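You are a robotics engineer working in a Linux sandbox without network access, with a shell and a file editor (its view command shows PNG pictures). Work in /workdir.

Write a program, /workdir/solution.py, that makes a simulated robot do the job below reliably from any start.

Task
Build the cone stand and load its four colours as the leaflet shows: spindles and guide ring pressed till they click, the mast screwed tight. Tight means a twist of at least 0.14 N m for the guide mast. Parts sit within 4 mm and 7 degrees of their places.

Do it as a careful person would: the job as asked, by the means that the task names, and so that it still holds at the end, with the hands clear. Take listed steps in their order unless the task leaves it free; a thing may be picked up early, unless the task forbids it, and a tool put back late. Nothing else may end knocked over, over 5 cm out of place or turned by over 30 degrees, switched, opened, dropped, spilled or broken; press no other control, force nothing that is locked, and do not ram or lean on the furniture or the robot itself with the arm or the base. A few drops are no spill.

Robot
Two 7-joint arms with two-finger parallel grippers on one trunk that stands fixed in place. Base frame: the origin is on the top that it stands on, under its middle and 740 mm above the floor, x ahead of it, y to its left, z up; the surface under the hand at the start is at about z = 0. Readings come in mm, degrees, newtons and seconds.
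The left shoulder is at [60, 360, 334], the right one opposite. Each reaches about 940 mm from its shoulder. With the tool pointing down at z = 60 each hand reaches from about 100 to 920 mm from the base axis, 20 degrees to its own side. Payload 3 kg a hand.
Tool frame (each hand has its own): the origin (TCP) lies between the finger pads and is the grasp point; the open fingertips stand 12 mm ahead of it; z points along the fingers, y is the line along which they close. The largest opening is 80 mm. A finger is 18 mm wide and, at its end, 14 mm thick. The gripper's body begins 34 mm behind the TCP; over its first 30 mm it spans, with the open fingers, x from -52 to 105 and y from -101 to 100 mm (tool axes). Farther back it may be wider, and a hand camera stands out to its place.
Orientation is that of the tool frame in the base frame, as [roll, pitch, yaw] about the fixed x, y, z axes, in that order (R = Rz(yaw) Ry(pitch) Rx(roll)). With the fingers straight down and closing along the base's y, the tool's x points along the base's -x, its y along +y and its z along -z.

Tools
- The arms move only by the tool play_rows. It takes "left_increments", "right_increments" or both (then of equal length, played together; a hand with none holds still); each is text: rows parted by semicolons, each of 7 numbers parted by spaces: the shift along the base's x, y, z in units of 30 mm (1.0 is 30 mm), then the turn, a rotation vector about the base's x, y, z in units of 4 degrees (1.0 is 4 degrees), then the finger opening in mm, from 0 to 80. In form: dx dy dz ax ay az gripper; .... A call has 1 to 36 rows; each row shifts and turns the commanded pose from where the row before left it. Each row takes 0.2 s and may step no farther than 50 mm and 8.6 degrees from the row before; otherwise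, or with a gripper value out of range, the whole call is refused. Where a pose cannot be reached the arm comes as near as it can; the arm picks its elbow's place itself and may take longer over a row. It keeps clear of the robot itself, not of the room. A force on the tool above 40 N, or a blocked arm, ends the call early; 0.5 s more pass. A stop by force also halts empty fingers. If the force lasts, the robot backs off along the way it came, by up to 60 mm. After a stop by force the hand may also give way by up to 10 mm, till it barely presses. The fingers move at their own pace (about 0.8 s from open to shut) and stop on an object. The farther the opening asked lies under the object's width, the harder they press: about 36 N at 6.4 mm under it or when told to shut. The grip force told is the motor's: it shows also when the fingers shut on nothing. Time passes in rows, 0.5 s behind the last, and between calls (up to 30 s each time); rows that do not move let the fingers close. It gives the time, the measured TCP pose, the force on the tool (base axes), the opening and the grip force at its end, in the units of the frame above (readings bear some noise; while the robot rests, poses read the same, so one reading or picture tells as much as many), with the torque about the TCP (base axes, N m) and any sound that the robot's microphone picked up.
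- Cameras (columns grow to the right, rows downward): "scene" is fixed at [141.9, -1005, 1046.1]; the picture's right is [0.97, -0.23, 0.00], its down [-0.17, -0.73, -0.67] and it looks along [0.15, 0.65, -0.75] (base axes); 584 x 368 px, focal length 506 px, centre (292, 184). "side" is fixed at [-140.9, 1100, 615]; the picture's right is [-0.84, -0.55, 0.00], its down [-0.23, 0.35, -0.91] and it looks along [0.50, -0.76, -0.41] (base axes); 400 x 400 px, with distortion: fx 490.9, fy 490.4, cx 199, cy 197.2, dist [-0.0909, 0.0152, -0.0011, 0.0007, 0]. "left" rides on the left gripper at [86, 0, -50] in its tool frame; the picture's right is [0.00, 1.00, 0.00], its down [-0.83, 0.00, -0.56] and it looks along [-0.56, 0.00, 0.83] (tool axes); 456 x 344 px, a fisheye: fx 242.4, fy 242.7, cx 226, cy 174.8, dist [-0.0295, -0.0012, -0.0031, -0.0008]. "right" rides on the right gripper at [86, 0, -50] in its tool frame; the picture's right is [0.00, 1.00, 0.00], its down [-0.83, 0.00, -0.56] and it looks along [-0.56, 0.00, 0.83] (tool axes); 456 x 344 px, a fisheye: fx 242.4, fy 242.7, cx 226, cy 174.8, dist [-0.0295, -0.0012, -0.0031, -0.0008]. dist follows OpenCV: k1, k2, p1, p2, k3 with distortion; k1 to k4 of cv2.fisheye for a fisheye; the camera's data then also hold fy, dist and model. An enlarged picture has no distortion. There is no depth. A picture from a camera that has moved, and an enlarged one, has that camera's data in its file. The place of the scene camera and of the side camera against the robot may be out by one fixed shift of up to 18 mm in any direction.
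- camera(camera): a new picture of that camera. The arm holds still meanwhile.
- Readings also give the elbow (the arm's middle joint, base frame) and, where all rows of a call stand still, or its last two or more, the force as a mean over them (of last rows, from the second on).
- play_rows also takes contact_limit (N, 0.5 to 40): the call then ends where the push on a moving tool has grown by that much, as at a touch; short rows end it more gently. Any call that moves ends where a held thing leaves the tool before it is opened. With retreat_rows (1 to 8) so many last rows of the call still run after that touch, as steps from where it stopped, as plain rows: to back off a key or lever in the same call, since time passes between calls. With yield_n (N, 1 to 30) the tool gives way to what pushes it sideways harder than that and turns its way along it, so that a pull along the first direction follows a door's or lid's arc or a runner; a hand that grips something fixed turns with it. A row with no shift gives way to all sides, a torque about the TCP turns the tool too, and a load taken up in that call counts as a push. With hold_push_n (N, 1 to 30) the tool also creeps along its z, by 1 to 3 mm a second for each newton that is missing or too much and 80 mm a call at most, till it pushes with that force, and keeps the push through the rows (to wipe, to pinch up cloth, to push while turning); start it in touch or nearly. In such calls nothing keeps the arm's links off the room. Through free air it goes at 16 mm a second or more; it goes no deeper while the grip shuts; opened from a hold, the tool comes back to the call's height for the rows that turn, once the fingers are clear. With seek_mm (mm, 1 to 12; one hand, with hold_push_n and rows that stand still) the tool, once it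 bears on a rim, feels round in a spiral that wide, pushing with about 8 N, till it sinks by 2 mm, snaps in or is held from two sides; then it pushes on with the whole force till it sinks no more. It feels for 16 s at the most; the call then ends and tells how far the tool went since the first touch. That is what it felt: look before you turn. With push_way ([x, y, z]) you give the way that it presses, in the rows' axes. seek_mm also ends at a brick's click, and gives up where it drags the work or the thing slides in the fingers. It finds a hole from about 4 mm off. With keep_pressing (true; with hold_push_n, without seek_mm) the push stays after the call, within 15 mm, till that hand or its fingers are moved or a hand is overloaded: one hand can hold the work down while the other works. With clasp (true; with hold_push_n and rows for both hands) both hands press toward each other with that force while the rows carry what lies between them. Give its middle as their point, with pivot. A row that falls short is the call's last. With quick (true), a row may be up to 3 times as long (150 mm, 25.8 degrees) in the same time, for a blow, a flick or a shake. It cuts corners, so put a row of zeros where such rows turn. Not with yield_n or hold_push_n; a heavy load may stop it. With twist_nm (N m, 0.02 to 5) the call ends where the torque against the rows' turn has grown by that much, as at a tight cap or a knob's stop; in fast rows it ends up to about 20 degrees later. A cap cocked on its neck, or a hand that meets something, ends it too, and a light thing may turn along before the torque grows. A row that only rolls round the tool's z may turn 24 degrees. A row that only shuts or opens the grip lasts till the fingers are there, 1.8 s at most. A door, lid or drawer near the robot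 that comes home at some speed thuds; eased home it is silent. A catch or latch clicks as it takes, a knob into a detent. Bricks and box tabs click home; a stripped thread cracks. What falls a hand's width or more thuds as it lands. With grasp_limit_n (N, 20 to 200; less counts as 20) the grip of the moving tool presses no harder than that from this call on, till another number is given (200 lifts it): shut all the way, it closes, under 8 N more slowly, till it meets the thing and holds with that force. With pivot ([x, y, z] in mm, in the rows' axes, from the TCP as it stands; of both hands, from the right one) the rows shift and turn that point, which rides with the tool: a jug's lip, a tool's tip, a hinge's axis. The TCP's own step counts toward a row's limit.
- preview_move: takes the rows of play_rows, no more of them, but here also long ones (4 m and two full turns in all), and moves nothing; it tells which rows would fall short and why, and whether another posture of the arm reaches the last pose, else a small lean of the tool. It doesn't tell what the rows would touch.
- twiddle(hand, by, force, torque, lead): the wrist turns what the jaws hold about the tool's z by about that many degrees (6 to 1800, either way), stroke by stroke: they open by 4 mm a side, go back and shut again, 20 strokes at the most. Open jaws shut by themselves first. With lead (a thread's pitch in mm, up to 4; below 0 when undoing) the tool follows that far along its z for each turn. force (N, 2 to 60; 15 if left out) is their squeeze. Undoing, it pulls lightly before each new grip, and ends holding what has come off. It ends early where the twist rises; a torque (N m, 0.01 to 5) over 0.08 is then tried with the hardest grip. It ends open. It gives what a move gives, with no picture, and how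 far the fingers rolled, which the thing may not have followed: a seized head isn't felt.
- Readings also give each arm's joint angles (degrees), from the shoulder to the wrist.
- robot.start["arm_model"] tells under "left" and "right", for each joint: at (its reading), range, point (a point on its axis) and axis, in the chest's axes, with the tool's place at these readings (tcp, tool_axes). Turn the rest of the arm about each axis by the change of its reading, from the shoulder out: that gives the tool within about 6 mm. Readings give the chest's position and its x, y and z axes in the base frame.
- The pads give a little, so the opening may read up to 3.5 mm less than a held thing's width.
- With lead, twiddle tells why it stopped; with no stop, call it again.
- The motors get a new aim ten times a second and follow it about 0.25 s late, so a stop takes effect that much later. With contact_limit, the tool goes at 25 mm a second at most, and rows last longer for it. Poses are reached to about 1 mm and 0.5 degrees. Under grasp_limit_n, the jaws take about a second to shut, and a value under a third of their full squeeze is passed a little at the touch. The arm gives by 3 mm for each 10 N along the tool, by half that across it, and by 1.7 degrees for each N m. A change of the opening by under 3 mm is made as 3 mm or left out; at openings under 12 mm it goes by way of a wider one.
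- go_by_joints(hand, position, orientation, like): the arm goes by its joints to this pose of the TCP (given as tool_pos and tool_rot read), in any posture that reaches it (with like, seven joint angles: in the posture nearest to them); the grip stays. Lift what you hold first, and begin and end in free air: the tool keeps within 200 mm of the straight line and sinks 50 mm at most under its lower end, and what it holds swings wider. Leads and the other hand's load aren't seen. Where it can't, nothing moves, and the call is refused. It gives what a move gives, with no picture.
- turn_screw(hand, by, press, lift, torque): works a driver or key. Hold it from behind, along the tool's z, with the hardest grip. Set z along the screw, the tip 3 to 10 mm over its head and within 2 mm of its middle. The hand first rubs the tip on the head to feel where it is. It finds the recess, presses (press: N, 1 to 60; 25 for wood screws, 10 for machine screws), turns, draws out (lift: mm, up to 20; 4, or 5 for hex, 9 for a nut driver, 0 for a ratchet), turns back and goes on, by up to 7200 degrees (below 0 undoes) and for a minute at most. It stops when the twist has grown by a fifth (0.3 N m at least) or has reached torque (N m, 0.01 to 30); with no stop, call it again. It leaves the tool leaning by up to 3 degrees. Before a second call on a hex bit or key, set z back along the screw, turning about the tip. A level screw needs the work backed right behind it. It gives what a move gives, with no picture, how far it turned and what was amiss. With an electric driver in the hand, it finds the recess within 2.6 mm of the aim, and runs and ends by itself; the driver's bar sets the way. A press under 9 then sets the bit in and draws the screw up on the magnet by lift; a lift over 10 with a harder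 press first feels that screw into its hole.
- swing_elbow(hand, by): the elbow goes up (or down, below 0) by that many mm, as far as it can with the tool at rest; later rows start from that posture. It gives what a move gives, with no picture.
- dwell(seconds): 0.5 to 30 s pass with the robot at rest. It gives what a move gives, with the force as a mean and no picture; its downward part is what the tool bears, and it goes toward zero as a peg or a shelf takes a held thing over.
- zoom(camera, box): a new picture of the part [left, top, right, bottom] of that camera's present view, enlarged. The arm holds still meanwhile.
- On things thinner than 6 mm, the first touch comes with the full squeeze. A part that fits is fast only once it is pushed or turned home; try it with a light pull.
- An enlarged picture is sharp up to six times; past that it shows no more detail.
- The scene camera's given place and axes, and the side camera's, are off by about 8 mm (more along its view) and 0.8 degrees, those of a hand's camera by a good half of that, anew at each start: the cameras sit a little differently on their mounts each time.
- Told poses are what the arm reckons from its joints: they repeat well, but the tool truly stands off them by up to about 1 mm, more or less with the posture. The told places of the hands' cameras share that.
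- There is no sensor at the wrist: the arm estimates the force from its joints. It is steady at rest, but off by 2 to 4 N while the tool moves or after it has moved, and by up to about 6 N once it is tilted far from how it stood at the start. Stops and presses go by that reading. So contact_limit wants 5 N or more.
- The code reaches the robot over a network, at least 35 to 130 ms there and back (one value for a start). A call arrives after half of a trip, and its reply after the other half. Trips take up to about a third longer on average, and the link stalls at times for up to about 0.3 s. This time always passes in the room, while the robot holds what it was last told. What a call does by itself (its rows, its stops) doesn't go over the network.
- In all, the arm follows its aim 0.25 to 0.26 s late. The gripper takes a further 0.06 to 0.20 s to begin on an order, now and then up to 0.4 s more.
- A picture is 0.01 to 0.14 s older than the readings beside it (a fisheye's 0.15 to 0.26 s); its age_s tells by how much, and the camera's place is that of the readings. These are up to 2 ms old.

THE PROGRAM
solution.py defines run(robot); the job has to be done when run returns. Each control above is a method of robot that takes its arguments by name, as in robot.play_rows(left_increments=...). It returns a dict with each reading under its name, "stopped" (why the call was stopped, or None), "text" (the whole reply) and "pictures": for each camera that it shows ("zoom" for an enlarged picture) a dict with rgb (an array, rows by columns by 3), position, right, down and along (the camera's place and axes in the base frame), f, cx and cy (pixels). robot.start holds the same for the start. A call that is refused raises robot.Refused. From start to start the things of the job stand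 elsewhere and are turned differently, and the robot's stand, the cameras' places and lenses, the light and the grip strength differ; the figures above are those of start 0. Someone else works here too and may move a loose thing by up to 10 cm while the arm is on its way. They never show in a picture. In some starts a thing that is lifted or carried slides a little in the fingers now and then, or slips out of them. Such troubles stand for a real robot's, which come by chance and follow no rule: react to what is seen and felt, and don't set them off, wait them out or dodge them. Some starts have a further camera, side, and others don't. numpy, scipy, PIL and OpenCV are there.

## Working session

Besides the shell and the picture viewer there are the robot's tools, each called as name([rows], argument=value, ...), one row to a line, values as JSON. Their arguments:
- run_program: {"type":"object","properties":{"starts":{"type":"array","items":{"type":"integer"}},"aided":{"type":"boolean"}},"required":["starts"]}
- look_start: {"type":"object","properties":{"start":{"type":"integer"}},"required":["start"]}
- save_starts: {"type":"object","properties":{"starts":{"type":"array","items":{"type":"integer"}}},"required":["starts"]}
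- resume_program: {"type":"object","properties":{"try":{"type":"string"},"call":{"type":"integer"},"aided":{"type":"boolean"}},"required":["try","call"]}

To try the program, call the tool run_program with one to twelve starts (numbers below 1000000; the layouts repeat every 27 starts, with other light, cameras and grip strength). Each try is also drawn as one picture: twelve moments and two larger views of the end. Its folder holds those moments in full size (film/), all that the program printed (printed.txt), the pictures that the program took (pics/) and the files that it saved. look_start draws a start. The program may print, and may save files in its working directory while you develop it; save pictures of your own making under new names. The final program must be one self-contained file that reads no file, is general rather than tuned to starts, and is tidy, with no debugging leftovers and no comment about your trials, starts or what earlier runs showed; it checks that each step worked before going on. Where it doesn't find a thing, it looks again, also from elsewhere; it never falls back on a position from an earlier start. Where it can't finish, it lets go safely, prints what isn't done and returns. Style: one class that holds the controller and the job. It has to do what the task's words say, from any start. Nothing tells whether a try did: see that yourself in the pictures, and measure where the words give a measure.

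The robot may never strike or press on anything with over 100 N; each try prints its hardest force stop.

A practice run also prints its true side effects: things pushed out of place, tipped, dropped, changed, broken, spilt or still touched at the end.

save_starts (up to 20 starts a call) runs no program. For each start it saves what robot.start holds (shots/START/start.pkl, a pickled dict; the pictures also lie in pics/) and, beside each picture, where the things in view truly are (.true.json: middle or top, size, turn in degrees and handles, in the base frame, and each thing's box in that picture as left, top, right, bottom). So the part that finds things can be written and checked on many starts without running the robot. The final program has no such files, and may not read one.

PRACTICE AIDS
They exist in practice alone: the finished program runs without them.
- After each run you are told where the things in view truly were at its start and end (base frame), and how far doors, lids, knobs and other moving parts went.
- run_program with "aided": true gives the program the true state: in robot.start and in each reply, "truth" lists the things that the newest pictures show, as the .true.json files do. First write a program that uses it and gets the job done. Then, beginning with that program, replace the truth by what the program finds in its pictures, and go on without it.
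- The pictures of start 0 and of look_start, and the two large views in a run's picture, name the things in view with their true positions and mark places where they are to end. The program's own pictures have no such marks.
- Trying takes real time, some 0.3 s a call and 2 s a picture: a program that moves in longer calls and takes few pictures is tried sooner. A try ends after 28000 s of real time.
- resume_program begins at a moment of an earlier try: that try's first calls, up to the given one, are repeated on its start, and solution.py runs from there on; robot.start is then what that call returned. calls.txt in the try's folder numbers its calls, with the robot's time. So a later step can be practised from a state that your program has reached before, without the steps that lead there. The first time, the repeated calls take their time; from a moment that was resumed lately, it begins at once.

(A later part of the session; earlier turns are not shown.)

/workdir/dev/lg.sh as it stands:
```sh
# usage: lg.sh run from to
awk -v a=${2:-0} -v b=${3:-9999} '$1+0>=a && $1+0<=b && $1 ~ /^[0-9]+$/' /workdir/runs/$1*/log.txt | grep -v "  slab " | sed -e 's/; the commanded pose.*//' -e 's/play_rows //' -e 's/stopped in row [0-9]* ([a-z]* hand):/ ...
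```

View /workdir/runs/044_start152/film.png

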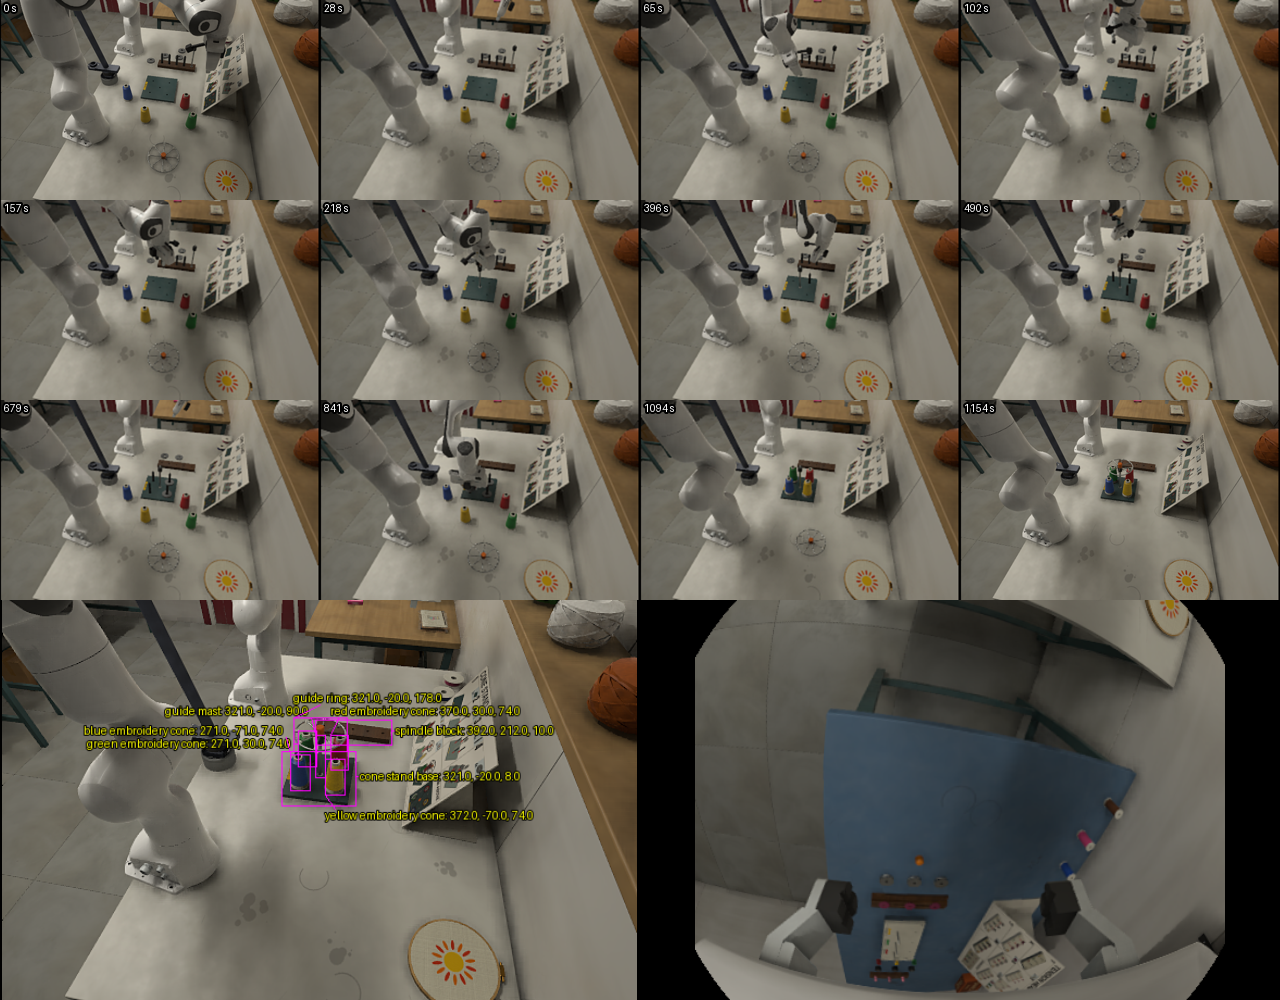

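run_program(starts=[155,156,157,158,159,160,161,162,163,164,165,166])

```text
start 155: the program ran to its end; ended at 1028 s after 530 calls; force stops 0; side effects: none; picture: runs/045_start155/film.png
truly, at the start (base frame, mm): cone stand base middle [310.0, -8.0, 8.0], turned -78.0 degrees; felt pad middle [214.0, 303.0, 5.0], turned -70.0 degrees; red embroidery cone middle [373.0, -174.0, 50.0], turned -107.0 degrees; felt pad middle [310.0, 370.0, 5.0], turned -78.0 degrees; yellow embroidery cone middle [219.0, -279.0, 50.0], turned -63.0 degrees; felt pad middle [389.0, 302.0, 5.0], turned -88.0 degrees; green embroidery cone middle [315.0, -262.0, 50.0], turned -77.0 degrees; felt pad middle [411.0, 403.0, 5.0], turned -95.0 degrees; blue embroidery cone middle [282.0, -168.0, 50.0], turned -80.0 degrees; cone spindle middle [189.0, 211.0, 52.0], turned -93.0 degrees; cone spindle middle [239.0, 208.0, 52.0], turned -93.0 degrees; cone spindle middle [289.0, 205.0, 52.0], turned -93.0 degrees; cone spindle middle [339.0, 202.0, 52.0], turned -93.0 degrees; guide mast middle [389.0, 199.0, 95.0], turned -93.0 degrees; guide ring middle [450.0, -410.0, 13.0], turned -66.0 degrees; cone stand leaflet middle [567.0, 79.0, 133.0], turned -91.0 degrees
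truly, at the end (base frame, mm): cone stand base middle [310.0, -8.0, 8.0], turned -78.0 degrees; felt pad middle [348.0, 51.0, 20.0], turned -73.0 degrees; red embroidery cone middle [347.0, 50.0, 74.0], turned -125.0 degrees; felt pad middle [250.0, 31.0, 20.0], turned 117.0 degrees; yellow embroidery cone middle [369.0, -48.0, 74.0], turned -21.0 degrees; felt pad middle [369.0, -47.0, 20.0], turned 177.0 degrees; green embroidery cone middle [250.0, 30.0, 74.0], turned 14.0 degrees; felt pad middle [271.0, -66.0, 20.0], turned -176.0 degrees; blue embroidery cone middle [271.0, -67.0, 74.0], turned -98.0 degrees; cone spindle middle [271.0, -67.0, 47.0], turned -169.0 degrees; cone spindle middle [251.0, 31.0, 47.0], turned 147.0 degrees; cone spindle middle [369.0, -47.0, 47.0], turned -94.0 degrees; cone spindle middle [349.0, 51.0, 47.0], turned -123.0 degrees; guide mast middle [310.0, -8.0, 90.0], turned -108.0 degrees; guide ring middle [310.0, -8.0, 178.0], turned -33.0 degrees; hooped cloth middle [686.0, -492.0, 5.0], turned -89.0 degrees
Trying again: the fingers missed the green cone
The cone stand is built and loaded.

start 156: the program ran to its end; ended at 1034 s after 539 calls; force stops 0; side effects: none; picture: runs/045_start156/film.png
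truly, at the start (base frame, mm): cone stand base middle [330.0, 6.0, 8.0], turned -117.0 degrees; felt pad middle [162.0, 214.0, 5.0], turned -110.0 degrees; red embroidery cone middle [399.0, -193.0, 50.0], turned -96.0 degrees; felt pad middle [305.0, 323.0, 5.0], turned -57.0 degrees; yellow embroidery cone middle [170.0, -228.0, 50.0], turned -95.0 degrees; felt pad middle [469.0, 298.0, 5.0], turned -103.0 degrees; green embroidery cone middle [489.0, -283.0, 50.0], turned -118.0 degrees; felt pad middle [344.0, 417.0, 5.0], turned -103.0 degrees; blue embroidery cone middle [256.0, -190.0, 50.0], turned -93.0 degrees; cone spindle middle [264.0, 189.0, 52.0], turned -85.0 degrees; cone spindle middle [314.0, 193.0, 52.0], turned -85.0 degrees; cone spindle middle [363.0, 198.0, 52.0], turned -85.0 degrees; cone spindle middle [413.0, 202.0, 52.0], turned -85.0 degrees; guide mast middle [463.0, 207.0, 95.0], turned -85.0 degrees; guide ring middle [347.0, -441.0, 13.0], turned -127.0 degrees; cone stand leaflet middle [660.0, 13.0, 133.0], turned -92.0 degrees
truly, at the end (base frame, mm): cone stand base middle [330.0, 6.0, 8.0], turned -117.0 degrees; felt pad middle [396.0, 28.0, 20.0], turned -92.0 degrees; red embroidery cone middle [397.0, 28.0, 74.0], turned -63.0 degrees; felt pad middle [352.0, -61.0, 20.0], turned -83.0 degrees; yellow embroidery cone middle [350.0, -62.0, 74.0], turned -122.0 degrees; felt pad middle [308.0, 73.0, 20.0], turned -41.0 degrees; green embroidery cone middle [306.0, 73.0, 74.0], turned -100.0 degrees; felt pad middle [263.0, -16.0, 20.0], turned 126.0 degrees; blue embroidery cone middle [261.0, -16.0, 74.0], turned -45.0 degrees; cone spindle middle [262.0, -16.0, 47.0], turned 4.0 degrees; cone spindle middle [307.0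, 73.0, 47.0], turned 18.0 degrees; cone spindle middle [352.0, -61.0, 47.0], turned -176.0 degrees; cone spindle middle [397.0, 28.0, 47.0], turned -72.0 degrees; guide mast middle [330.0, 6.0, 90.0], turned -86.0 degrees; guide ring middle [330.0, 6.0, 178.0], turned -70.0 degrees; yarn cake middle [740.0, -370.0, 550.0], turned -95.0 degrees
Trying again: the felt pad slipped out of the left hand
The cone stand is built and loaded.

start 157: the program ran to its end; ended at 1092 s after 555 calls; force stops 0; side effects: none; picture: runs/045_start157/film.png
truly, at the start (base frame, mm): cone stand base middle [292.0, -1.0, 8.0], turned -99.0 degrees; felt pad middle [232.0, 293.0, 5.0], turned -106.0 degrees; red embroidery cone middle [386.0, -174.0, 50.0], turned -69.0 degrees; felt pad middle [279.0, 426.0, 5.0], turned -85.0 degrees; yellow embroidery cone middle [264.0, -252.0, 50.0], turned -68.0 degrees; felt pad middle [449.0, 290.0, 5.0], turned -97.0 degrees; green embroidery cone middle [348.0, -284.0, 50.0], turned -85.0 degrees; felt pad middle [422.0, 430.0, 5.0], turned -102.0 degrees; blue embroidery cone middle [213.0, -165.0, 50.0], turned -100.0 degrees; cone spindle middle [191.0, 183.0, 52.0], turned -89.0 degrees; cone spindle middle [241.0, 185.0, 52.0], turned -89.0 degrees; cone spindle middle [291.0, 186.0, 52.0], turned -89.0 degrees; cone spindle middle [341.0, 187.0, 52.0], turned -89.0 degrees; guide mast middle [391.0, 188.0, 95.0], turned -89.0 degrees; guide ring middle [356.0, -446.0, 13.0], turned -102.0 degrees; cone stand leaflet middle [580.0, -78.0, 133.0], turned -79.0 degrees
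truly, at the end (base frame, mm): cone stand base middle [292.0, -1.0, 8.0], turned -98.0 degrees; felt pad middle [349.0, 41.0, 20.0], turned -143.0 degrees; red embroidery cone middle [349.0, 40.0, 74.0], turned -17.0 degrees; felt pad middle [334.0, -58.0, 20.0], turned 157.0 degrees; yellow embroidery cone middle [334.0, -58.0, 74.0], turned -92.0 degrees; felt pad middle [249.0, 55.0, 20.0], turned 179.0 degrees; green embroidery cone middle [250.0, 56.0, 74.0], turned -32.0 degrees; felt pad middle [235.0, -43.0, 20.0], turned 145.0 degrees; blue embroidery cone middle [235.0, -43.0, 74.0], turned -123.0 degrees; cone spindle middle [235.0, -43.0, 47.0], turned -128.0 degrees; cone spindle middle [250.0, 56.0, 47.0], turned 36.0 degrees; cone spindle middle [334.0, -58.0, 47.0], turned -84.0 degrees; cone spindle middle [348.0, 41.0, 47.0], turned -54.0 degrees; guide mast middle [292.0, -1.0, 90.0], turned -99.0 degrees; guide ring middle [292.0, -1.0, 178.0], turned -7.0 degrees; yarn cake middle [740.0, -370.0, 550.0], turned -95.0 degrees
Trying again: the red cone slipped out of the left hand
The cone stand is built and loaded.

start 158: the program ran to its end; ended at 1147 s after 601 calls; force stops 0; side effects: none; picture: runs/045_start158/film.png
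truly, at the start (base frame, mm): cone stand base middle [316.0, 19.0, 8.0], turned -93.0 degrees; felt pad middle [196.0, 305.0, 5.0], turned -107.0 degrees; red embroidery cone middle [401.0, -144.0, 50.0], turned -97.0 degrees; felt pad middle [311.0, 421.0, 5.0], turned -91.0 degrees; yellow embroidery cone middle [204.0, -139.0, 50.0], turned -97.0 degrees; felt pad middle [383.0, 302.0, 5.0], turned -81.0 degrees; green embroidery cone middle [358.0, -252.0, 50.0], turned -105.0 degrees; felt pad middle [499.0, 328.0, 5.0], turned -63.0 degrees; blue embroidery cone middle [288.0, -146.0, 50.0], turned -113.0 degrees; cone spindle middle [254.0, 221.0, 52.0], turned -93.0 degrees; cone spindle middle [304.0, 219.0, 52.0], turned -93.0 degrees; cone spindle middle [354.0, 216.0, 52.0], turned -93.0 degrees; cone spindle middle [404.0, 214.0, 52.0], turned -93.0 degrees; guide mast middle [454.0, 212.0, 95.0], turned -93.0 degrees; guide ring middle [226.0, -397.0, 13.0], turned -95.0 degrees; cone stand leaflet middle [571.0, -95.0, 133.0], turned -94.0 degrees
truly, at the end (base frame, mm): cone stand base middle [316.0, 19.0, 8.0], turned -93.0 degrees; felt pad middle [269.0, 72.0, 20.0], turned -49.0 degrees; red embroidery cone middle [370.0, 65.0, 74.0], turned -41.0 degrees; felt pad middle [364.0, -34.0, 20.0], turned 161.0 degrees; yellow embroidery cone middle [363.0, -36.0, 74.0], turned -130.0 degrees; felt pad middle [369.0, 65.0, 20.0], turned -69.0 degrees; green embroidery cone middle [270.0, 70.0, 74.0], turned -49.0 degrees; felt pad middle [264.0, -28.0, 20.0], turned -157.0 degrees; blue embroidery cone middle [264.0, -29.0, 74.0], turned -146.0 degrees; cone spindle middle [264.0, -28.0, 47.0], turned -153.0 degrees; cone spindle middle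 [269.0, 71.0, 47.0], turned 41.0 degrees; cone spindle middle [363.0, -34.0, 47.0], turned -78.0 degrees; cone spindle middle [369.0, 66.0, 47.0], turned -49.0 degrees; guide mast middle [316.0, 19.0, 90.0], turned -94.0 degrees; guide ring middle [316.0, 19.0, 178.0], turned -3.0 degrees; cone stand leaflet middle [571.0, -95.0, 133.0], turned -94.0 degrees
The cone stand is built and loaded.

start 159: the program ran to its end; ended at 1197 s after 608 calls; force stops 0; side effects: none; picture: runs/045_start159/film.png
truly, at the start (base frame, mm): cone stand base middle [302.0, 33.0, 8.0], turned -94.0 degrees; felt pad middle [205.0, 312.0, 5.0], turned -90.0 degrees; red embroidery cone middle [413.0, -187.0, 50.0], turned -117.0 degrees; felt pad middle [253.0, 413.0, 5.0], turned -110.0 degrees; yellow embroidery cone middle [201.0, -170.0, 50.0], turned -103.0 degrees; felt pad middle [396.0, 300.0, 5.0], turned -106.0 degrees; green embroidery cone middle [310.0, -239.0, 50.0], turned -90.0 degrees; felt pad middle [492.0, 293.0, 5.0], turned -96.0 degrees; blue embroidery cone middle [283.0, -146.0, 50.0], turned -94.0 degrees; cone spindle middle [205.0, 186.0, 52.0], turned -84.0 degrees; cone spindle middle [255.0, 191.0, 52.0], turned -84.0 degrees; cone spindle middle [305.0, 196.0, 52.0], turned -84.0 degrees; cone spindle middle [354.0, 202.0, 52.0], turned -84.0 degrees; guide mast middle [404.0, 207.0, 95.0], turned -84.0 degrees; guide ring middle [270.0, -371.0, 13.0], turned -88.0 degrees; cone stand leaflet middle [663.0, 70.0, 133.0], turned -90.0 degrees
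truly, at the end (base frame, mm): cone stand base middle [302.0, 32.0, 8.0], turned -94.0 degrees; felt pad middle [355.0, 78.0, 20.0], turned -79.0 degrees; red embroidery cone middle [355.0, 80.0, 74.0], turned -57.0 degrees; felt pad middle [349.0, -21.0, 20.0], turned -95.0 degrees; yellow embroidery cone middle [347.0, -22.0, 74.0], turned -92.0 degrees; felt pad middle [256.0, 85.0, 20.0], turned 120.0 degrees; green embroidery cone middle [256.0, 85.0, 74.0], turned -34.0 degrees; felt pad middle [248.0, -14.0, 20.0], turned 142.0 degrees; blue embroidery cone middle [247.0, -15.0, 74.0], turned -128.0 degrees; cone spindle middle [248.0, -14.0, 47.0], turned -128.0 degrees; cone spindle middle [255.0, 86.0, 47.0], turned 41.0 degrees; cone spindle middle [348.0, -21.0, 48.0], turned -110.0 degrees; cone spindle middle [355.0, 79.0, 47.0], turned -49.0 degrees; guide mast middle [302.0, 32.0, 90.0], turned -108.0 degrees; guide ring middle [302.0, 32.0, 178.0], turned -45.0 degrees; hooped cloth middle [686.0, -492.0, 5.0], turned -89.0 degrees
Trying again: the felt pad slipped out of the left hand
Trying again: the felt pad slipped out of the right hand
The cone stand is built and loaded.

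start 160: the program ran to its end; ended at 1053 s after 540 calls; force stops 0; side effects: none; picture: runs/045_start160/film.png
truly, at the start (base frame, mm): cone stand base middle [373.0, 38.0, 8.0], turned -92.0 degrees; felt pad middle [201.0, 305.0, 5.0], turned -112.0 degrees; red embroidery cone middle [447.0, -123.0, 50.0], turned -107.0 degrees; felt pad middle [300.0, 380.0, 5.0], turned -118.0 degrees; yellow embroidery cone middle [312.0, -267.0, 50.0], turned -79.0 degrees; felt pad middle [517.0, 279.0, 5.0], turned -62.0 degrees; green embroidery cone middle [412.0, -255.0, 50.0], turned -127.0 degrees; felt pad middle [478.0, 393.0, 5.0], turned -80.0 degrees; blue embroidery cone middle [269.0, -177.0, 50.0], turned -64.0 degrees; cone spindle middle [225.0, 207.0, 52.0], turned -87.0 degrees; cone spindle middle [274.0, 210.0, 52.0], turned -87.0 degrees; cone spindle middle [324.0, 212.0, 52.0], turned -87.0 degrees; cone spindle middle [374.0, 215.0, 52.0], turned -87.0 degrees; guide mast middle [424.0, 217.0, 95.0], turned -87.0 degrees; guide ring middle [325.0, -418.0, 13.0], turned -86.0 degrees; cone stand leaflet middle [644.0, -54.0, 133.0], turned -77.0 degrees
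truly, at the end (base frame, mm): cone stand base middle [373.0, 37.0, 8.0], turned -92.0 degrees; felt pad middle [425.0, 87.0, 20.0], turned -41.0 degrees; red embroidery cone middle [425.0, 85.0, 74.0], turned -64.0 degrees; felt pad middle [421.0, -14.0, 20.0], turned 151.0 degrees; yellow embroidery cone middle [422.0, -13.0, 74.0], turned -111.0 degrees; felt pad middle [321.0, -11.0, 20.0], turned 142.0 degrees; green embroidery cone middle [326.0, 88.0, 74.0], turned -69.0 degrees; felt pad middle [324.0, 89.0, 20.0], turned 103.0 degrees; blue embroidery cone middle [320.0, -12.0, 74.0], turned -80.0 degrees; cone spindle middle [321.0, -11.0, 47.0], turned -136.0 degrees; cone spindle middle [324.0, 89.0, 47.0], turned 43.0 degrees; cone spindle middle [421.0, -14.0, 47.0], turned -92.0 degrees; cone spindle middle [424.0, 86.0, 47.0], turned -136.0 degrees; guide mast middle [373.0, 37.0, 90.0], turned -105.0 degrees; guide ring middle [373.0, 37.0, 178.0], turned -47.0 degrees; ribbon reel middle [744.0, 380.0, 11.0], turned -80.0 degrees
Trying again: the felt pad slipped out of the left hand
The cone stand is built and loaded.

start 161: the program ran to its end; ended at 1012 s after 530 calls; force stops 0; side effects: none; picture: runs/045_start161/film.png
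truly, at the start (base frame, mm): cone stand base middle [325.0, 11.0, 8.0], turned -99.0 degrees; felt pad middle [184.0, 298.0, 5.0], turned -112.0 degrees; red embroidery cone middle [375.0, -154.0, 50.0], turned -83.0 degrees; felt pad middle [274.0, 299.0, 5.0], turned -108.0 degrees; yellow embroidery cone middle [164.0, -169.0, 50.0], turned -60.0 degrees; felt pad middle [395.0, 300.0, 5.0], turned -106.0 degrees; green embroidery cone middle [418.0, -248.0, 50.0], turned -123.0 degrees; felt pad middle [282.0, 422.0, 5.0], turned -92.0 degrees; blue embroidery cone middle [278.0, -174.0, 50.0], turned -84.0 degrees; cone spindle middle [296.0, 203.0, 52.0], turned -92.0 degrees; cone spindle middle [346.0, 201.0, 52.0], turned -92.0 degrees; cone spindle middle [396.0, 200.0, 52.0], turned -92.0 degrees; cone spindle middle [446.0, 198.0, 52.0], turned -92.0 degrees; guide mast middle [496.0, 196.0, 95.0], turned -92.0 degrees; guide ring middle [407.0, -446.0, 13.0], turned -96.0 degrees; cone stand leaflet middle [664.0, -98.0, 133.0], turned -97.0 degrees
truly, at the end (base frame, mm): cone stand base middle [325.0, 11.0, 8.0], turned -99.0 degrees; felt pad middle [367.0, -47.0, 20.0], turned -152.0 degrees; red embroidery cone middle [383.0, 51.0, 74.0], turned -47.0 degrees; felt pad middle [383.0, 52.0, 20.0], turned -86.0 degrees; yellow embroidery cone middle [367.0, -47.0, 74.0], turned -99.0 degrees; felt pad middle [268.0, -30.0, 20.0], turned -160.0 degrees; green embroidery cone middle [285.0, 67.0, 74.0], turned -71.0 degrees; felt pad middle [284.0, 68.0, 20.0], turned -23.0 degrees; blue embroidery cone middle [268.0, -30.0, 74.0], turned -108.0 degrees; cone spindle middle [268.0, -31.0, 47.0], turned 6.0 degrees; cone spindle middle [284.0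, 68.0, 47.0], turned 36.0 degrees; cone spindle middle [367.0, -46.0, 47.0], turned -99.0 degrees; cone spindle middle [382.0, 52.0, 47.0], turned -55.0 degrees; guide mast middle [325.0, 11.0, 90.0], turned -83.0 degrees; guide ring middle [325.0, 11.0, 178.0], turned -8.0 degrees; yarn cake middle [740.0, -370.0, 550.0], turned -95.0 degrees
Trying again: the felt pad slipped out of the left hand
The cone stand is built and loaded.

start 162: the program ran to its end; ended at 954 s after 493 calls; force stops 0; side effects: none; picture: runs/045_start162/film.png
truly, at the start (base frame, mm): cone stand base middle [363.0, 11.0, 8.0], turned -85.0 degrees; felt pad middle [164.0, 253.0, 5.0], turned -68.0 degrees; red embroidery cone middle [445.0, -142.0, 50.0], turned -72.0 degrees; felt pad middle [298.0, 392.0, 5.0], turned -55.0 degrees; yellow embroidery cone middle [241.0, -270.0, 50.0], turned -78.0 degrees; felt pad middle [371.0, 291.0, 5.0], turned -83.0 degrees; green embroidery cone middle [464.0, -266.0, 50.0], turned -76.0 degrees; felt pad middle [487.0, 374.0, 5.0], turned -116.0 degrees; blue embroidery cone middle [330.0, -158.0, 50.0], turned -102.0 degrees; cone spindle middle [259.0, 206.0, 52.0], turned -98.0 degrees; cone spindle middle [309.0, 199.0, 52.0], turned -98.0 degrees; cone spindle middle [358.0, 192.0, 52.0], turned -98.0 degrees; cone spindle middle [408.0, 185.0, 52.0], turned -98.0 degrees; guide mast middle [457.0, 178.0, 95.0], turned -98.0 degrees; guide ring middle [271.0, -436.0, 13.0], turned -107.0 degrees; cone stand leaflet middle [636.0, -90.0, 133.0], turned -96.0 degrees
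truly, at the end (base frame, mm): cone stand base middle [363.0, 11.0, 8.0], turned -85.0 degrees; felt pad middle [309.0, 56.0, 20.0], turned 170.0 degrees; red embroidery cone middle [408.0, 66.0, 74.0], turned -111.0 degrees; felt pad middle [418.0, -35.0, 20.0], turned -160.0 degrees; yellow embroidery cone middle [418.0, -34.0, 74.0], turned -57.0 degrees; felt pad middle [409.0, 65.0, 20.0], turned -93.0 degrees; green embroidery cone middle [310.0, 55.0, 74.0], turned -25.0 degrees; felt pad middle [319.0, -44.0, 20.0], turned 160.0 degrees; blue embroidery cone middle [319.0, -44.0, 74.0], turned -127.0 degrees; cone spindle middle [318.0, -43.0, 47.0], turned -144.0 degrees; cone spindle middle [309.0, 56.0, 47.0], turned 50.0 degrees; cone spindle middle [418.0, -34.0, 47.0], turned -85.0 degrees; cone spindle middle [409.0, 65.0, 47.0], turned -130.0 degrees; guide mast middle [363.0, 11.0, 90.0], turned -131.0 degrees; guide ring middle [363.0, 11.0, 178.0], turned -40.0 degrees; cone stand leaflet middle [636.0, -90.0, 133.0], turned -96.0 degrees
The cone stand is built and loaded.

start 163: the program ran to its end; ended at 931 s after 475 calls; force stops 0; side effects: none; picture: runs/045_start163/film.png
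truly, at the start (base frame, mm): cone stand base middle [326.0, 19.0, 8.0], turned -71.0 degrees; felt pad middle [298.0, 281.0, 5.0], turned -91.0 degrees; red embroidery cone middle [412.0, -185.0, 50.0], turned -106.0 degrees; felt pad middle [278.0, 355.0, 5.0], turned -92.0 degrees; yellow embroidery cone middle [190.0, -255.0, 50.0], turned -71.0 degrees; felt pad middle [414.0, 297.0, 5.0], turned -56.0 degrees; green embroidery cone middle [401.0, -272.0, 50.0], turned -78.0 degrees; felt pad middle [381.0, 422.0, 5.0], turned -76.0 degrees; blue embroidery cone middle [284.0, -209.0, 50.0], turned -93.0 degrees; cone spindle middle [222.0, 191.0, 52.0], turned -91.0 degrees; cone spindle middle [272.0, 191.0, 52.0], turned -91.0 degrees; cone spindle middle [322.0, 190.0, 52.0], turned -91.0 degrees; cone spindle middle [372.0, 189.0, 52.0], turned -91.0 degrees; guide mast middle [422.0, 188.0, 95.0], turned -91.0 degrees; guide ring middle [273.0, -391.0, 13.0], turned -92.0 degrees; cone stand leaflet middle [592.0, -13.0, 133.0], turned -99.0 degrees
truly, at the end (base frame, mm): cone stand base middle [326.0, 19.0, 8.0], turned -71.0 degrees; felt pad middle [298.0, 281.0, 5.0], turned -91.0 degrees; red embroidery cone middle [412.0, -185.0, 50.0], turned -106.0 degrees; felt pad middle [278.0, 355.0, 5.0], turned -92.0 degrees; yellow embroidery cone middle [190.0, -255.0, 50.0], turned -71.0 degrees; felt pad middle [414.0, 297.0, 5.0], turned -56.0 degrees; green embroidery cone middle [401.0, -272.0, 50.0], turned -78.0 degrees; felt pad middle [381.0, 422.0, 5.0], turned -76.0 degrees; blue embroidery cone middle [284.0, -209.0, 50.0], turned -93.0 degrees; cone spindle middle [222.0, 191.0, 52.0], turned -91.0 degrees; cone spindle middle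 [272.0, 191.0, 52.0], turned -91.0 degrees; cone spindle middle [322.0, 190.0, 52.0], turned -91.0 degrees; cone spindle middle [372.0, 189.0, 52.0], turned -91.0 degrees; guide mast middle [375.0, -70.0, 20.0], turned 6.0 degrees; guide ring middle [273.0, -391.0, 13.0], turned -92.0 degrees; ribbon reel middle [744.0, 380.0, 11.0], turned -80.0 degrees
Trying again: the guide mast slipped out of the right hand
Trying again: the fingers missed the guide mast
Trying again: the fingers missed the guide mast
Trying again: the guide mast is not where it was
Trying again: there is no clear way for the right hand
Trying again: the guide mast slipped out of the left hand
Trying again: the guide mast is not where it was
Trying again: the guide mast is not where it was
Trying again: the guide mast could not be brought over its place
Stopping: too many attempts at one step
Not done: guide mast, spindle, spindle, spindle, spindle, felt pad, felt pad, felt pad, felt pad, red cone, yellow cone, green cone, blue cone, guide ring

start 164: the program ran to its end; ended at 1814 s after 954 calls; force stops 0; side effects: none; picture: runs/045_start164/film.png
truly, at the start (base frame, mm): cone stand base middle [361.0, -3.0, 8.0], turned -77.0 degrees; felt pad middle [211.0, 314.0, 5.0], turned -69.0 degrees; red embroidery cone middle [363.0, -190.0, 50.0], turned -84.0 degrees; felt pad middle [309.0, 319.0, 5.0], turned -121.0 degrees; yellow embroidery cone middle [263.0, -277.0, 50.0], turned -111.0 degrees; felt pad middle [440.0, 302.0, 5.0], turned -80.0 degrees; green embroidery cone middle [467.0, -232.0, 50.0], turned -77.0 degrees; felt pad middle [401.0, 415.0, 5.0], turned -54.0 degrees; blue embroidery cone middle [232.0, -176.0, 50.0], turned -65.0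 degrees; cone spindle middle [239.0, 192.0, 52.0], turned -87.0 degrees; cone spindle middle [289.0, 195.0, 52.0], turned -87.0 degrees; cone spindle middle [339.0, 197.0, 52.0], turned -87.0 degrees; cone spindle middle [389.0, 200.0, 52.0], turned -87.0 degrees; guide mast middle [439.0, 202.0, 95.0], turned -87.0 degrees; guide ring middle [446.0, -416.0, 13.0], turned -115.0 degrees; cone stand leaflet middle [631.0, -27.0, 133.0], turned -85.0 degrees
truly, at the end (base frame, mm): cone stand base middle [361.0, -3.0, 8.0], turned -77.0 degrees; felt pad middle [399.0, 57.0, 20.0], turned -11.0 degrees; red embroidery cone middle [397.0, 55.0, 74.0], turned -101.0 degrees; felt pad middle [301.0, 35.0, 20.0], turned -126.0 degrees; yellow embroidery cone middle [419.0, -41.0, 74.0], turned -114.0 degrees; felt pad middle [322.0, -62.0, 20.0], turned -96.0 degrees; green embroidery cone middle [301.0, 33.0, 74.0], turned -19.0 degrees; felt pad middle [420.0, -41.0, 20.0], turned -147.0 degrees; blue embroidery cone middle [323.0, -64.0, 74.0], turned -67.0 degrees; cone spindle middle [323.0, -63.0, 47.0], turned 125.0 degrees; cone spindle middle [301.0, 35.0, 47.0], turned -32.0 degrees; cone spindle middle [420.0, -41.0, 47.0], turned 147.0 degrees; cone spindle middle [399.0, 56.0, 47.0], turned -122.0 degrees; guide mast middle [361.0, -3.0, 90.0], turned -104.0 degrees; guide ring middle [361.0, -3.0, 178.0], turned -33.0 degrees; yarn cake middle [740.0, -370.0, 550.0], turned -95.0 degrees
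Trying again: the spindle slipped out of the left hand
Trying again: no hand could get at the spindle
Trying again: no hand could get at the spindle
Trying again: no hand could get at the spindle
Trying again: no hand could get at the spindle
Trying again: no hand could get at the spindle
Trying again: the spindle is not where it was
Trying again: the felt pad slipped out of the left hand
The cone stand is built and loaded.

start 165: the program ran to its end; ended at 1433 s after 751 calls; force stops 0; side effects: none; picture: runs/045_start165/film.png
truly, at the start (base frame, mm): cone stand base middle [359.0, -6.0, 8.0], turned -86.0 degrees; felt pad middle [248.0, 296.0, 5.0], turned -82.0 degrees; red embroidery cone middle [405.0, -171.0, 50.0], turned -69.0 degrees; felt pad middle [319.0, 415.0, 5.0], turned -93.0 degrees; yellow embroidery cone middle [205.0, -291.0, 50.0], turned -57.0 degrees; felt pad middle [515.0, 256.0, 5.0], turned -54.0 degrees; green embroidery cone middle [396.0, -278.0, 50.0], turned -98.0 degrees; felt pad middle [423.0, 424.0, 5.0], turned -71.0 degrees; blue embroidery cone middle [279.0, -185.0, 50.0], turned -52.0 degrees; cone spindle middle [229.0, 183.0, 52.0], turned -82.0 degrees; cone spindle middle [279.0, 190.0, 52.0], turned -82.0 degrees; cone spindle middle [328.0, 197.0, 52.0], turned -82.0 degrees; cone spindle middle [378.0, 204.0, 52.0], turned -82.0 degrees; guide mast middle [427.0, 211.0, 95.0], turned -82.0 degrees; guide ring middle [369.0, -410.0, 13.0], turned -91.0 degrees; cone stand leaflet middle [638.0, -43.0, 133.0], turned -98.0 degrees
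truly, at the end (base frame, mm): cone stand base middle [359.0, -6.0, 8.0], turned -86.0 degrees; felt pad middle [406.0, 48.0, 20.0], turned -72.0 degrees; red embroidery cone middle [405.0, 48.0, 74.0], turned -93.0 degrees; felt pad middle [312.0, -60.0, 20.0], turned 168.0 degrees; yellow embroidery cone middle [412.0, -52.0, 74.0], turned -85.0 degrees; felt pad middle [306.0, 40.0, 20.0], turned -80.0 degrees; green embroidery cone middle [307.0, 40.0, 74.0], turned 109.0 degrees; felt pad middle [412.0, -52.0, 20.0], turned -158.0 degrees; blue embroidery cone middle [312.0, -59.0, 74.0], turned -63.0 degrees; cone spindle middle [312.0, -59.0, 47.0], turned -118.0 degrees; cone spindle middle [305.0, 41.0, 47.0], turned 49.0 degrees; cone spindle middle [412.0, -52.0, 47.0], turned -101.0 degrees; cone spindle middle [405.0, 48.0, 47.0], turned -131.0 degrees; guide mast middle [359.0, -6.0, 90.0], turned -100.0 degrees; guide ring middle [359.0, -6.0, 178.0], turned -85.0 degrees; yarn cake middle [740.0, 379.0, 550.0], turned -93.0 degrees
Trying again: the yellow cone slipped out of the left hand
Trying again: the yellow cone slipped out of the left hand
Trying again: the green cone slipped out of the left hand
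Trying again: the green cone slipped out of the right hand
Trying again: the right hand met something on its way down to the green cone
The cone stand is built and loaded.

start 166: the program ran to its end; ended at 1021 s after 526 calls; force stops 0; side effects: none; picture: runs/045_start166/film.png
truly, at the start (base frame, mm): cone stand base middle [368.0, 7.0, 8.0], turned -110.0 degrees; felt pad middle [300.0, 289.0, 5.0], turned -95.0 degrees; red embroidery cone middle [405.0, -175.0, 50.0], turned -87.0 degrees; felt pad middle [298.0, 380.0, 5.0], turned -78.0 degrees; yellow embroidery cone middle [319.0, -259.0, 50.0], turned -93.0 degrees; felt pad middle [441.0, 299.0, 5.0], turned -68.0 degrees; green embroidery cone middle [441.0, -267.0, 50.0], turned -54.0 degrees; felt pad middle [380.0, 415.0, 5.0], turned -83.0 degrees; blue embroidery cone middle [304.0, -167.0, 50.0], turned -85.0 degrees; cone spindle middle [217.0, 210.0, 52.0], turned -99.0 degrees; cone spindle middle [267.0, 202.0, 52.0], turned -99.0 degrees; cone spindle middle [316.0, 195.0, 52.0], turned -99.0 degrees; cone spindle middle [366.0, 187.0, 52.0], turned -99.0 degrees; guide mast middle [415.0, 180.0, 95.0], turned -99.0 degrees; guide ring middle [278.0, -417.0, 13.0], turned -113.0 degrees; yarn cake middle [740.0, -165.0, 550.0], turned -89.0 degrees
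truly, at the end (base frame, mm): cone stand base middle [368.0, 7.0, 8.0], turned -110.0 degrees; felt pad middle [304.0, -23.0, 20.0], turned 94.0 degrees; red embroidery cone middle [433.0, 36.0, 74.0], turned -46.0 degrees; felt pad middle [338.0, 71.0, 20.0], turned -35.0 degrees; yellow embroidery cone middle [398.0, -58.0, 74.0], turned -143.0 degrees; felt pad middle [432.0, 36.0, 20.0], turned -73.0 degrees; green embroidery cone middle [339.0, 69.0, 74.0], turned -13.0 degrees; felt pad middle [398.0, -58.0, 20.0], turned 166.0 degrees; blue embroidery cone middle [305.0, -25.0, 74.0], turned -44.0 degrees; cone spindle middle [304.0, -24.0, 47.0], turned -169.0 degrees; cone spindle middle [338.0, 71.0, 47.0], turned 25.0 degrees; cone spindle middle [398.0, -57.0, 47.0], turned -94.0 degrees; cone spindle middle [432.0, 37.0, 47.0], turned -65.0 degrees; guide mast middle [368.0, 7.0, 90.0], turned -95.0 degrees; guide ring middle [368.0, 7.0, 178.0], turned -68.0 degrees; yarn cake middle [740.0, -370.0, 550.0], turned -95.0 degrees
The cone stand is built and loaded.
```

```bash
cd /workdir && cat dev/mk.sh && sh dev/mk.sh
```

```text
cd /workdir; cat src/*.py dev/hooks.py > solution.py; python -m py_compile solution.py && echo built
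built
```

run_program(starts=[163,164], aided=true)

```text
start 163: the program ran to its end; ended at 1288 s after 672 calls; force stops 0; side effects: none; picture: runs/046_start163/film.png
truly, at the start (base frame, mm): cone stand base middle [326.0, 19.0, 8.0], turned -71.0 degrees; felt pad middle [298.0, 281.0, 5.0], turned -91.0 degrees; red embroidery cone middle [412.0, -185.0, 50.0], turned -106.0 degrees; felt pad middle [278.0, 355.0, 5.0], turned -92.0 degrees; yellow embroidery cone middle [190.0, -255.0, 50.0], turned -71.0 degrees; felt pad middle [414.0, 297.0, 5.0], turned -56.0 degrees; green embroidery cone middle [401.0, -272.0, 50.0], turned -78.0 degrees; felt pad middle [381.0, 422.0, 5.0], turned -76.0 degrees; blue embroidery cone middle [284.0, -209.0, 50.0], turned -93.0 degrees; cone spindle middle [222.0, 191.0, 52.0], turned -91.0 degrees; cone spindle middle [272.0, 191.0, 52.0], turned -91.0 degrees; cone spindle middle [322.0, 190.0, 52.0], turned -91.0 degrees; cone spindle middle [372.0, 189.0, 52.0], turned -91.0 degrees; guide mast middle [422.0, 188.0, 95.0], turned -91.0 degrees; guide ring middle [273.0, -391.0, 13.0], turned -92.0 degrees; cone stand leaflet middle [592.0, -13.0, 133.0], turned -99.0 degrees
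truly, at the end (base frame, mm): cone stand base middle [326.0, 19.0, 8.0], turned -71.0 degrees; felt pad middle [298.0, 281.0, 5.0], turned -91.0 degrees; red embroidery cone middle [412.0, -185.0, 50.0], turned -106.0 degrees; felt pad middle [278.0, 355.0, 5.0], turned -92.0 degrees; yellow embroidery cone middle [190.0, -255.0, 50.0], turned -71.0 degrees; felt pad middle [414.0, 297.0, 5.0], turned -56.0 degrees; green embroidery cone middle [401.0, -272.0, 50.0], turned -78.0 degrees; felt pad middle [381.0, 422.0, 5.0], turned -76.0 degrees; blue embroidery cone middle [284.0, -209.0, 50.0], turned -93.0 degrees; cone spindle middle [295.0, -45.0, 47.0], turned -116.0 degrees; cone spindle middle [263.0, 50.0, 47.0], turned -26.0 degrees; cone spindle middle [390.0, -13.0, 47.0], turned -116.0 degrees; cone spindle middle [266.0, 108.0, 8.0], turned -67.0 degrees; guide mast middle [326.0, 19.0, 90.0], turned -115.0 degrees; guide ring middle [273.0, -391.0, 13.0], turned -92.0 degrees; ribbon reel middle [744.0, 380.0, 11.0], turned -80.0 degrees
Trying again: the spindle slipped out of the right hand
Trying again: no hand could get at the spindle
Trying again: no hand could get at the spindle
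Trying again: no hand could get at the spindle
Trying again: no hand could get at the spindle
Trying again: no hand could get at the spindle
Trying again: no hand could get at the spindle
Trying again: no hand could get at the spindle
Trying again: no hand could get at the spindle
Trying again: no hand could get at the spindle
Trying again: no hand could get at the spindle
Trying again: no hand could get at the spindle
Trying again: no hand could get at the spindle
Trying again: no hand could get at the spindle
Stopping: too many attempts at one step
Not done: spindle, felt pad, felt pad, felt pad, felt pad, red cone, yellow cone, green cone, blue cone, guide ring

start 164: the program ran to its end; ended at 1048 s after 549 calls; force stops 0; side effects: none; picture: runs/046_start164/film.png
truly, at the start (base frame, mm): cone stand base middle [361.0, -3.0, 8.0], turned -77.0 degrees; felt pad middle [211.0, 314.0, 5.0], turned -69.0 degrees; red embroidery cone middle [363.0, -190.0, 50.0], turned -84.0 degrees; felt pad middle [309.0, 319.0, 5.0], turned -121.0 degrees; yellow embroidery cone middle [263.0, -277.0, 50.0], turned -111.0 degrees; felt pad middle [440.0, 302.0, 5.0], turned -80.0 degrees; green embroidery cone middle [467.0, -232.0, 50.0], turned -77.0 degrees; felt pad middle [401.0, 415.0, 5.0], turned -54.0 degrees; blue embroidery cone middle [232.0, -176.0, 50.0], turned -65.0 degrees; cone spindle middle [239.0, 192.0, 52.0], turned -87.0 degrees; cone spindle middle [289.0, 195.0, 52.0], turned -87.0 degrees; cone spindle middle [339.0, 197.0, 52.0], turned -87.0 degrees; cone spindle middle [389.0, 200.0, 52.0], turned -87.0 degrees; guide mast middle [439.0, 202.0, 95.0], turned -87.0 degrees; guide ring middle [446.0, -416.0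, 13.0], turned -115.0 degrees; cone stand leaflet middle [631.0, -27.0, 133.0], turned -85.0 degrees
truly, at the end (base frame, mm): cone stand base middle [361.0, -3.0, 8.0], turned -77.0 degrees; felt pad middle [399.0, 57.0, 20.0], turned -11.0 degrees; red embroidery cone middle [400.0, 56.0, 74.0], turned -10.0 degrees; felt pad middle [421.0, -41.0, 20.0], turned -77.0 degrees; yellow embroidery cone middle [420.0, -40.0, 74.0], turned -114.0 degrees; felt pad middle [323.0, -62.0, 20.0], turned -113.0 degrees; green embroidery cone middle [299.0, 33.0, 74.0], turned -18.0 degrees; felt pad middle [301.0, 34.0, 20.0], turned 147.0 degrees; blue embroidery cone middle [323.0, -63.0, 74.0], turned -66.0 degrees; cone spindle middle [323.0, -63.0, 47.0], turned -122.0 degrees; cone spindle middle [301.0, 35.0, 47.0], turned -32.0 degrees; cone spindle middle [420.0, -41.0, 47.0], turned 148.0 degrees; cone spindle middle [398.0, 57.0, 47.0], turned -122.0 degrees; guide mast middle [361.0, -3.0, 90.0], turned -104.0 degrees; guide ring middle [361.0, -3.0, 178.0], turned -32.0 degrees; yarn cake middle [740.0, -370.0, 550.0], turned -95.0 degrees
Trying again: the felt pad slipped out of the left hand
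Trying again: the felt pad slipped out of the left hand
The cone stand is built and loaded.
```

```bash
cd /workdir && W=190 sh dev/lg.sh 046_start163 190 900 | grep -v refound | head -70; cat dev/sv.py; cp dev/cand_044.py solution.py
```

```text
192 close [272.7 191.6 10. ] 0.71 true-est [-0.7 -0.6 0. ] tilt 0/0
196 picked 13.1 36.8
199 hold spindle [-13.8 -0.3 57.8] 13.1 0.83 true-est [-1.1 -2.4 0.2] tilt 0/1 w 13.1 36.7
199 to plate [-50. 50.] 0.0 [288.5 13.1]
203 hold spindle [-12.2 -0.8 59.6] 10.7 0.81 true-est [ 0.2 -3.3 1.9] tilt 1/3 w 13.1 37.3
204 pin hole [-0.4 0.1 0. ] tip 0.82 [-11.6 -0.7 59.7]
209 set down [263.3 51.6 7.6]
210 ! right t=461 [261.9 52.3 64.2] F [-3.9, -7.1, 21.8] T [-0.15, -0.15, -0.09] w 13.1 36.9 heard: snap
210 pressed [262.6 52.5 3.4]
212 off pose right [ 0.8 -1.5 -8.6 -0.1 0. ] [0.7, -1.7, -2.7] [ 51.5 9.9 13.6 139.6 -15.5 39.8 -30.5]
215 seat fit [-0.4 0.1 0.3] 0.79 true-est [-0.3 -0.7 0. ] tilt 0/0
215 GRIP spindle [222.3 191.6 10. ] left 134 32 56 s0 c5 t=467
227 close [222.8 191.5 10. ] 0.76 true-est [-0.8 -0.5 0. ] tilt 0/0
231 picked 13.1 36.6
234 hold spindle [-31.2 -0.1 53.2] 31.3 0.62 true-est [-0.8 0.7 2. ] tilt 0/1 w 13.1 36.9
234 to plate [-50. -50.] 0.0 [108.6 31.3]
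242 hold spindle [-31.4 -0.5 51.8] 32.4 0.72 true-est [-0.1 1.5 1.9] tilt 1/1 w 13.1 36.8
245 ! left t=527 [300.2 -56.7 74.5] F [3.7, -0.1, 1.0] T [-0.19, 0.01, 0.1] w 13.1 36.7 TOUCH
246 touched off [-30.8 -0.5 50.9]
248 pin hole [0.6 0.2 0. ] tip 0.65 [-30. 0.2 51.2]
252 set down [295.1 -44.7 6.8]
253 ! left t=537 [295.6 -46.9 64.2] F [1.0, 3.3, 19.7] T [-0.01, 0.13, -0.05] w 13.1 37.4 heard: snap
253 pressed [294.9 -44.9 4.9]
255 off pose left [-0.6 0.8 -6.4 -0. -0.1] [3.0, -0.6, -2.2] [ 54.3 22.5 7.9 118.3 -8.4 71.7 -3.7]
258 seat fit [ 0.4 -0.2 -1.1] 0.65 true-est [ 0.2 -0.5 0. ] tilt 0/0
258 NO GRIP spindle [357.1 146.3 9.5]
258 PUSH spindle [317.4 132.7 8.4] ('right', array([351.5, 144.4, 24.9, 268.5, 0. ]), array([-50. , 1.3, 0. ]))
271 ! right t=589 [351.5 144.7 29. ] F [1.3, -0.5, -1.7] T [0.02, -0.17, 0.0] w 4.5 0.0 TOUCH
273 off pose right [ 0.1 -1. -2.3 0. 0. ] [1.0, -0.1, -1.5] [ 62. 33.5 2.2 123. -3.5 23.5 -21.5]
274 TROUBLE grasp no hand could get at the spindle fit 0.65
301 FOUND spindle mid [298.8 120.5 7.5] [-0.95, -0.3, -0.04] None 0.83 true-est [ 0.2 -0.5 0.5] tilt 91/92
301 NO GRIP spindle [338.8 133.1 9.1]
301 PUSH spindle [298.8 120.5 7.5] ('right', array([333.3, 139.3, 24.4, 448.5, 0. ]), array([-60. , 1.6, 0. ]))
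307 ! right t=657 [333.9 139.9 28.6] F [-1.1, -0.2, -1.0] T [-0.02, -0.21, -0.08] w 3.8 0.0 TOUCH
310 TROUBLE grasp no hand could get at the spindle fit 0.83
338 FOUND spindle mid [282.3 114.7 8.2] [-0.93, -0.35, -0.03] None 0.84 true-est [-0.3 -0.7 -0.2] tilt 91/92
338 NO GRIP spindle [321.5 129.6 9.5]
338 PUSH spindle [282.3 114.7 8.2] ('left', array([347.8, 140.9, 17.1, 448.5, 12. ]), array([-70. , 1.8, 0. ]))
352 TROUBLE grasp no hand could get at the spindle fit 0.84
379 FOUND spindle mid [282.9 114.2 7.3] [-0.94, -0.35, -0.04] None 0.63 true-est [-0.9 -0.2 0.7] tilt 91/93
379 NO GRIP spindle [322.2 128.8 9.2]
379 PUSH spindle [282.9 114.2 7.3] ('left', array([346.7, 136. , 17.1, 463.5, 12. ]), array([-70. , 1.8, 0. ]))
387 TROUBLE grasp no hand could get at the spindle fit 0.63
393 off pose left [ 0. 2.2 -0.8 0.3 0.2] [1.0, -1.1, 1.1] [ 44.4 -13.3 2.6 147.2 -4. 70.9 -8.7]
414 FOUND spindle mid [267.2 109.4 6.9] [-0.93, -0.37, -0.04] None 0.64 true-est [-0.2 -0.4 1.1] tilt 91/92
414 NO GRIP spindle [306.1 124.9 8.6]
414 PUSH spindle [267.2 109.4 6.9] ('left', array([332.4, 136.1, 17.1, 448.5, 12. ]), array([-60. , 1.6, 0. ]))
422 TROUBLE grasp no hand could get at the spindle fit 0.64
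449 FOUND spindle mid [267.3 109.5 7.4] [-0.93, -0.37, -0.05] None 0.63 true-est [-0.3 -0.5 0.6] tilt 91/93
449 NO GRIP spindle [306.3 125. 9.3]
449 PUSH spindle [267.3 109.5 7.4] ('left', array([332.6, 136.2, 17.1, 448.5, 12. ]), array([-60. , 1.6, 0. ]))
457 TROUBLE grasp no hand could get at the spindle fit 0.63
484 FOUND spindle mid [267.1 109.4 7. ] [-0.93, -0.37, -0.04] None 0.59 true-est [-0.1 -0.4 1. ] tilt 91/92
484 NO GRIP spindle [306.1 124.9 8.8]
484 PUSH spindle [267.1 109.4 7. ] ('left', array([332.4, 136.2, 17.1, 448.5, 12. ]), array([-60. , 1.6, 0. ]))
492 TROUBLE grasp no hand could get at the spindle fit 0.59
519 FOUND spindle mid [267.4 109.2 6.9] [-0.93, -0.37, -0.04] None 0.59 true-est [-0.4 -0.2 1.1] tilt 91/92
519 NO GRIP spindle [306.4 124.7 8.7]
519 PUSH spindle [267.4 109.2 6.9] ('left', array([332.7, 135.9, 17.1, 448.5, 12. ]), array([-60. , 1.6, 0. ]))
527 TROUBLE grasp no hand could get at the spindle fit 0.59
554 FOUND spindle mid [267. 108.8 7.5] [-0.93, -0.37, -0.05] None 0.64 true-est [-1. -0.8 0.5] tilt 91/93
554 NO GRIP spindle [306. 124.3 9.5]
554 PUSH spindle [267. 108.8 7.5] ('left', array([332.3, 135.6, 17.1, 448.5, 12. ]), array([-60. , 1.6, 0. ]))
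562 TROUBLE grasp no hand could get at the spindle fit 0.64
589 FOUND spindle mid [266.9 108.9 7.3] [-0.93, -0.37, -0.04] None 0.63 true-est [-0.9 -0.9 0.7] tilt 91/92
589 NO GRIP spindle [305.9 124.4 9.1]
589 PUSH spindle [266.9 108.9 7.3] ('left', array([332.2, 135.6, 17.1, 448.5, 12. ]), array([-60. , 1.6, 0. ]))
597 TROUBLE grasp no hand could get at the spindle fit 0.63
624 FOUND spindle mid [266.9 108.9 7.2] [-0.93, -0.37, -0.04] None 0.64 true-est [-0.9 -0.9 0.8] tilt 91/92
624 NO GRIP spindle [305.9 124.4 8.9]
# usage: sv.py run n1 n2 ... : montage of views, with the believed places of things drawn
import sys; sys.path.insert(0,'/workdir/dev')
from off import *
ims=[]; d=None
for a in sys.argv[1:]:
    if 'start' in a: d=loadrun(a); continue
    e=min(d['views'],key=lambda e:abs(e['n']-int(a))); c,v=restore(d,e)
    ed=[np.zeros((0,6))]+[c.circle(t.foot,8,12) for t in c.things if t.foot is not None]
    im=draw(c,v,np.vstack(ed),520/v.lens['rgb'].shape[1]); cv2.putText(im,'%d %s'%(e['n'],e['tag']),(5,15),0,0.5,(0,0,255),1); ims.append(im)
grid(ims,min(3,len(ims)),'/tmp/a.png')
```

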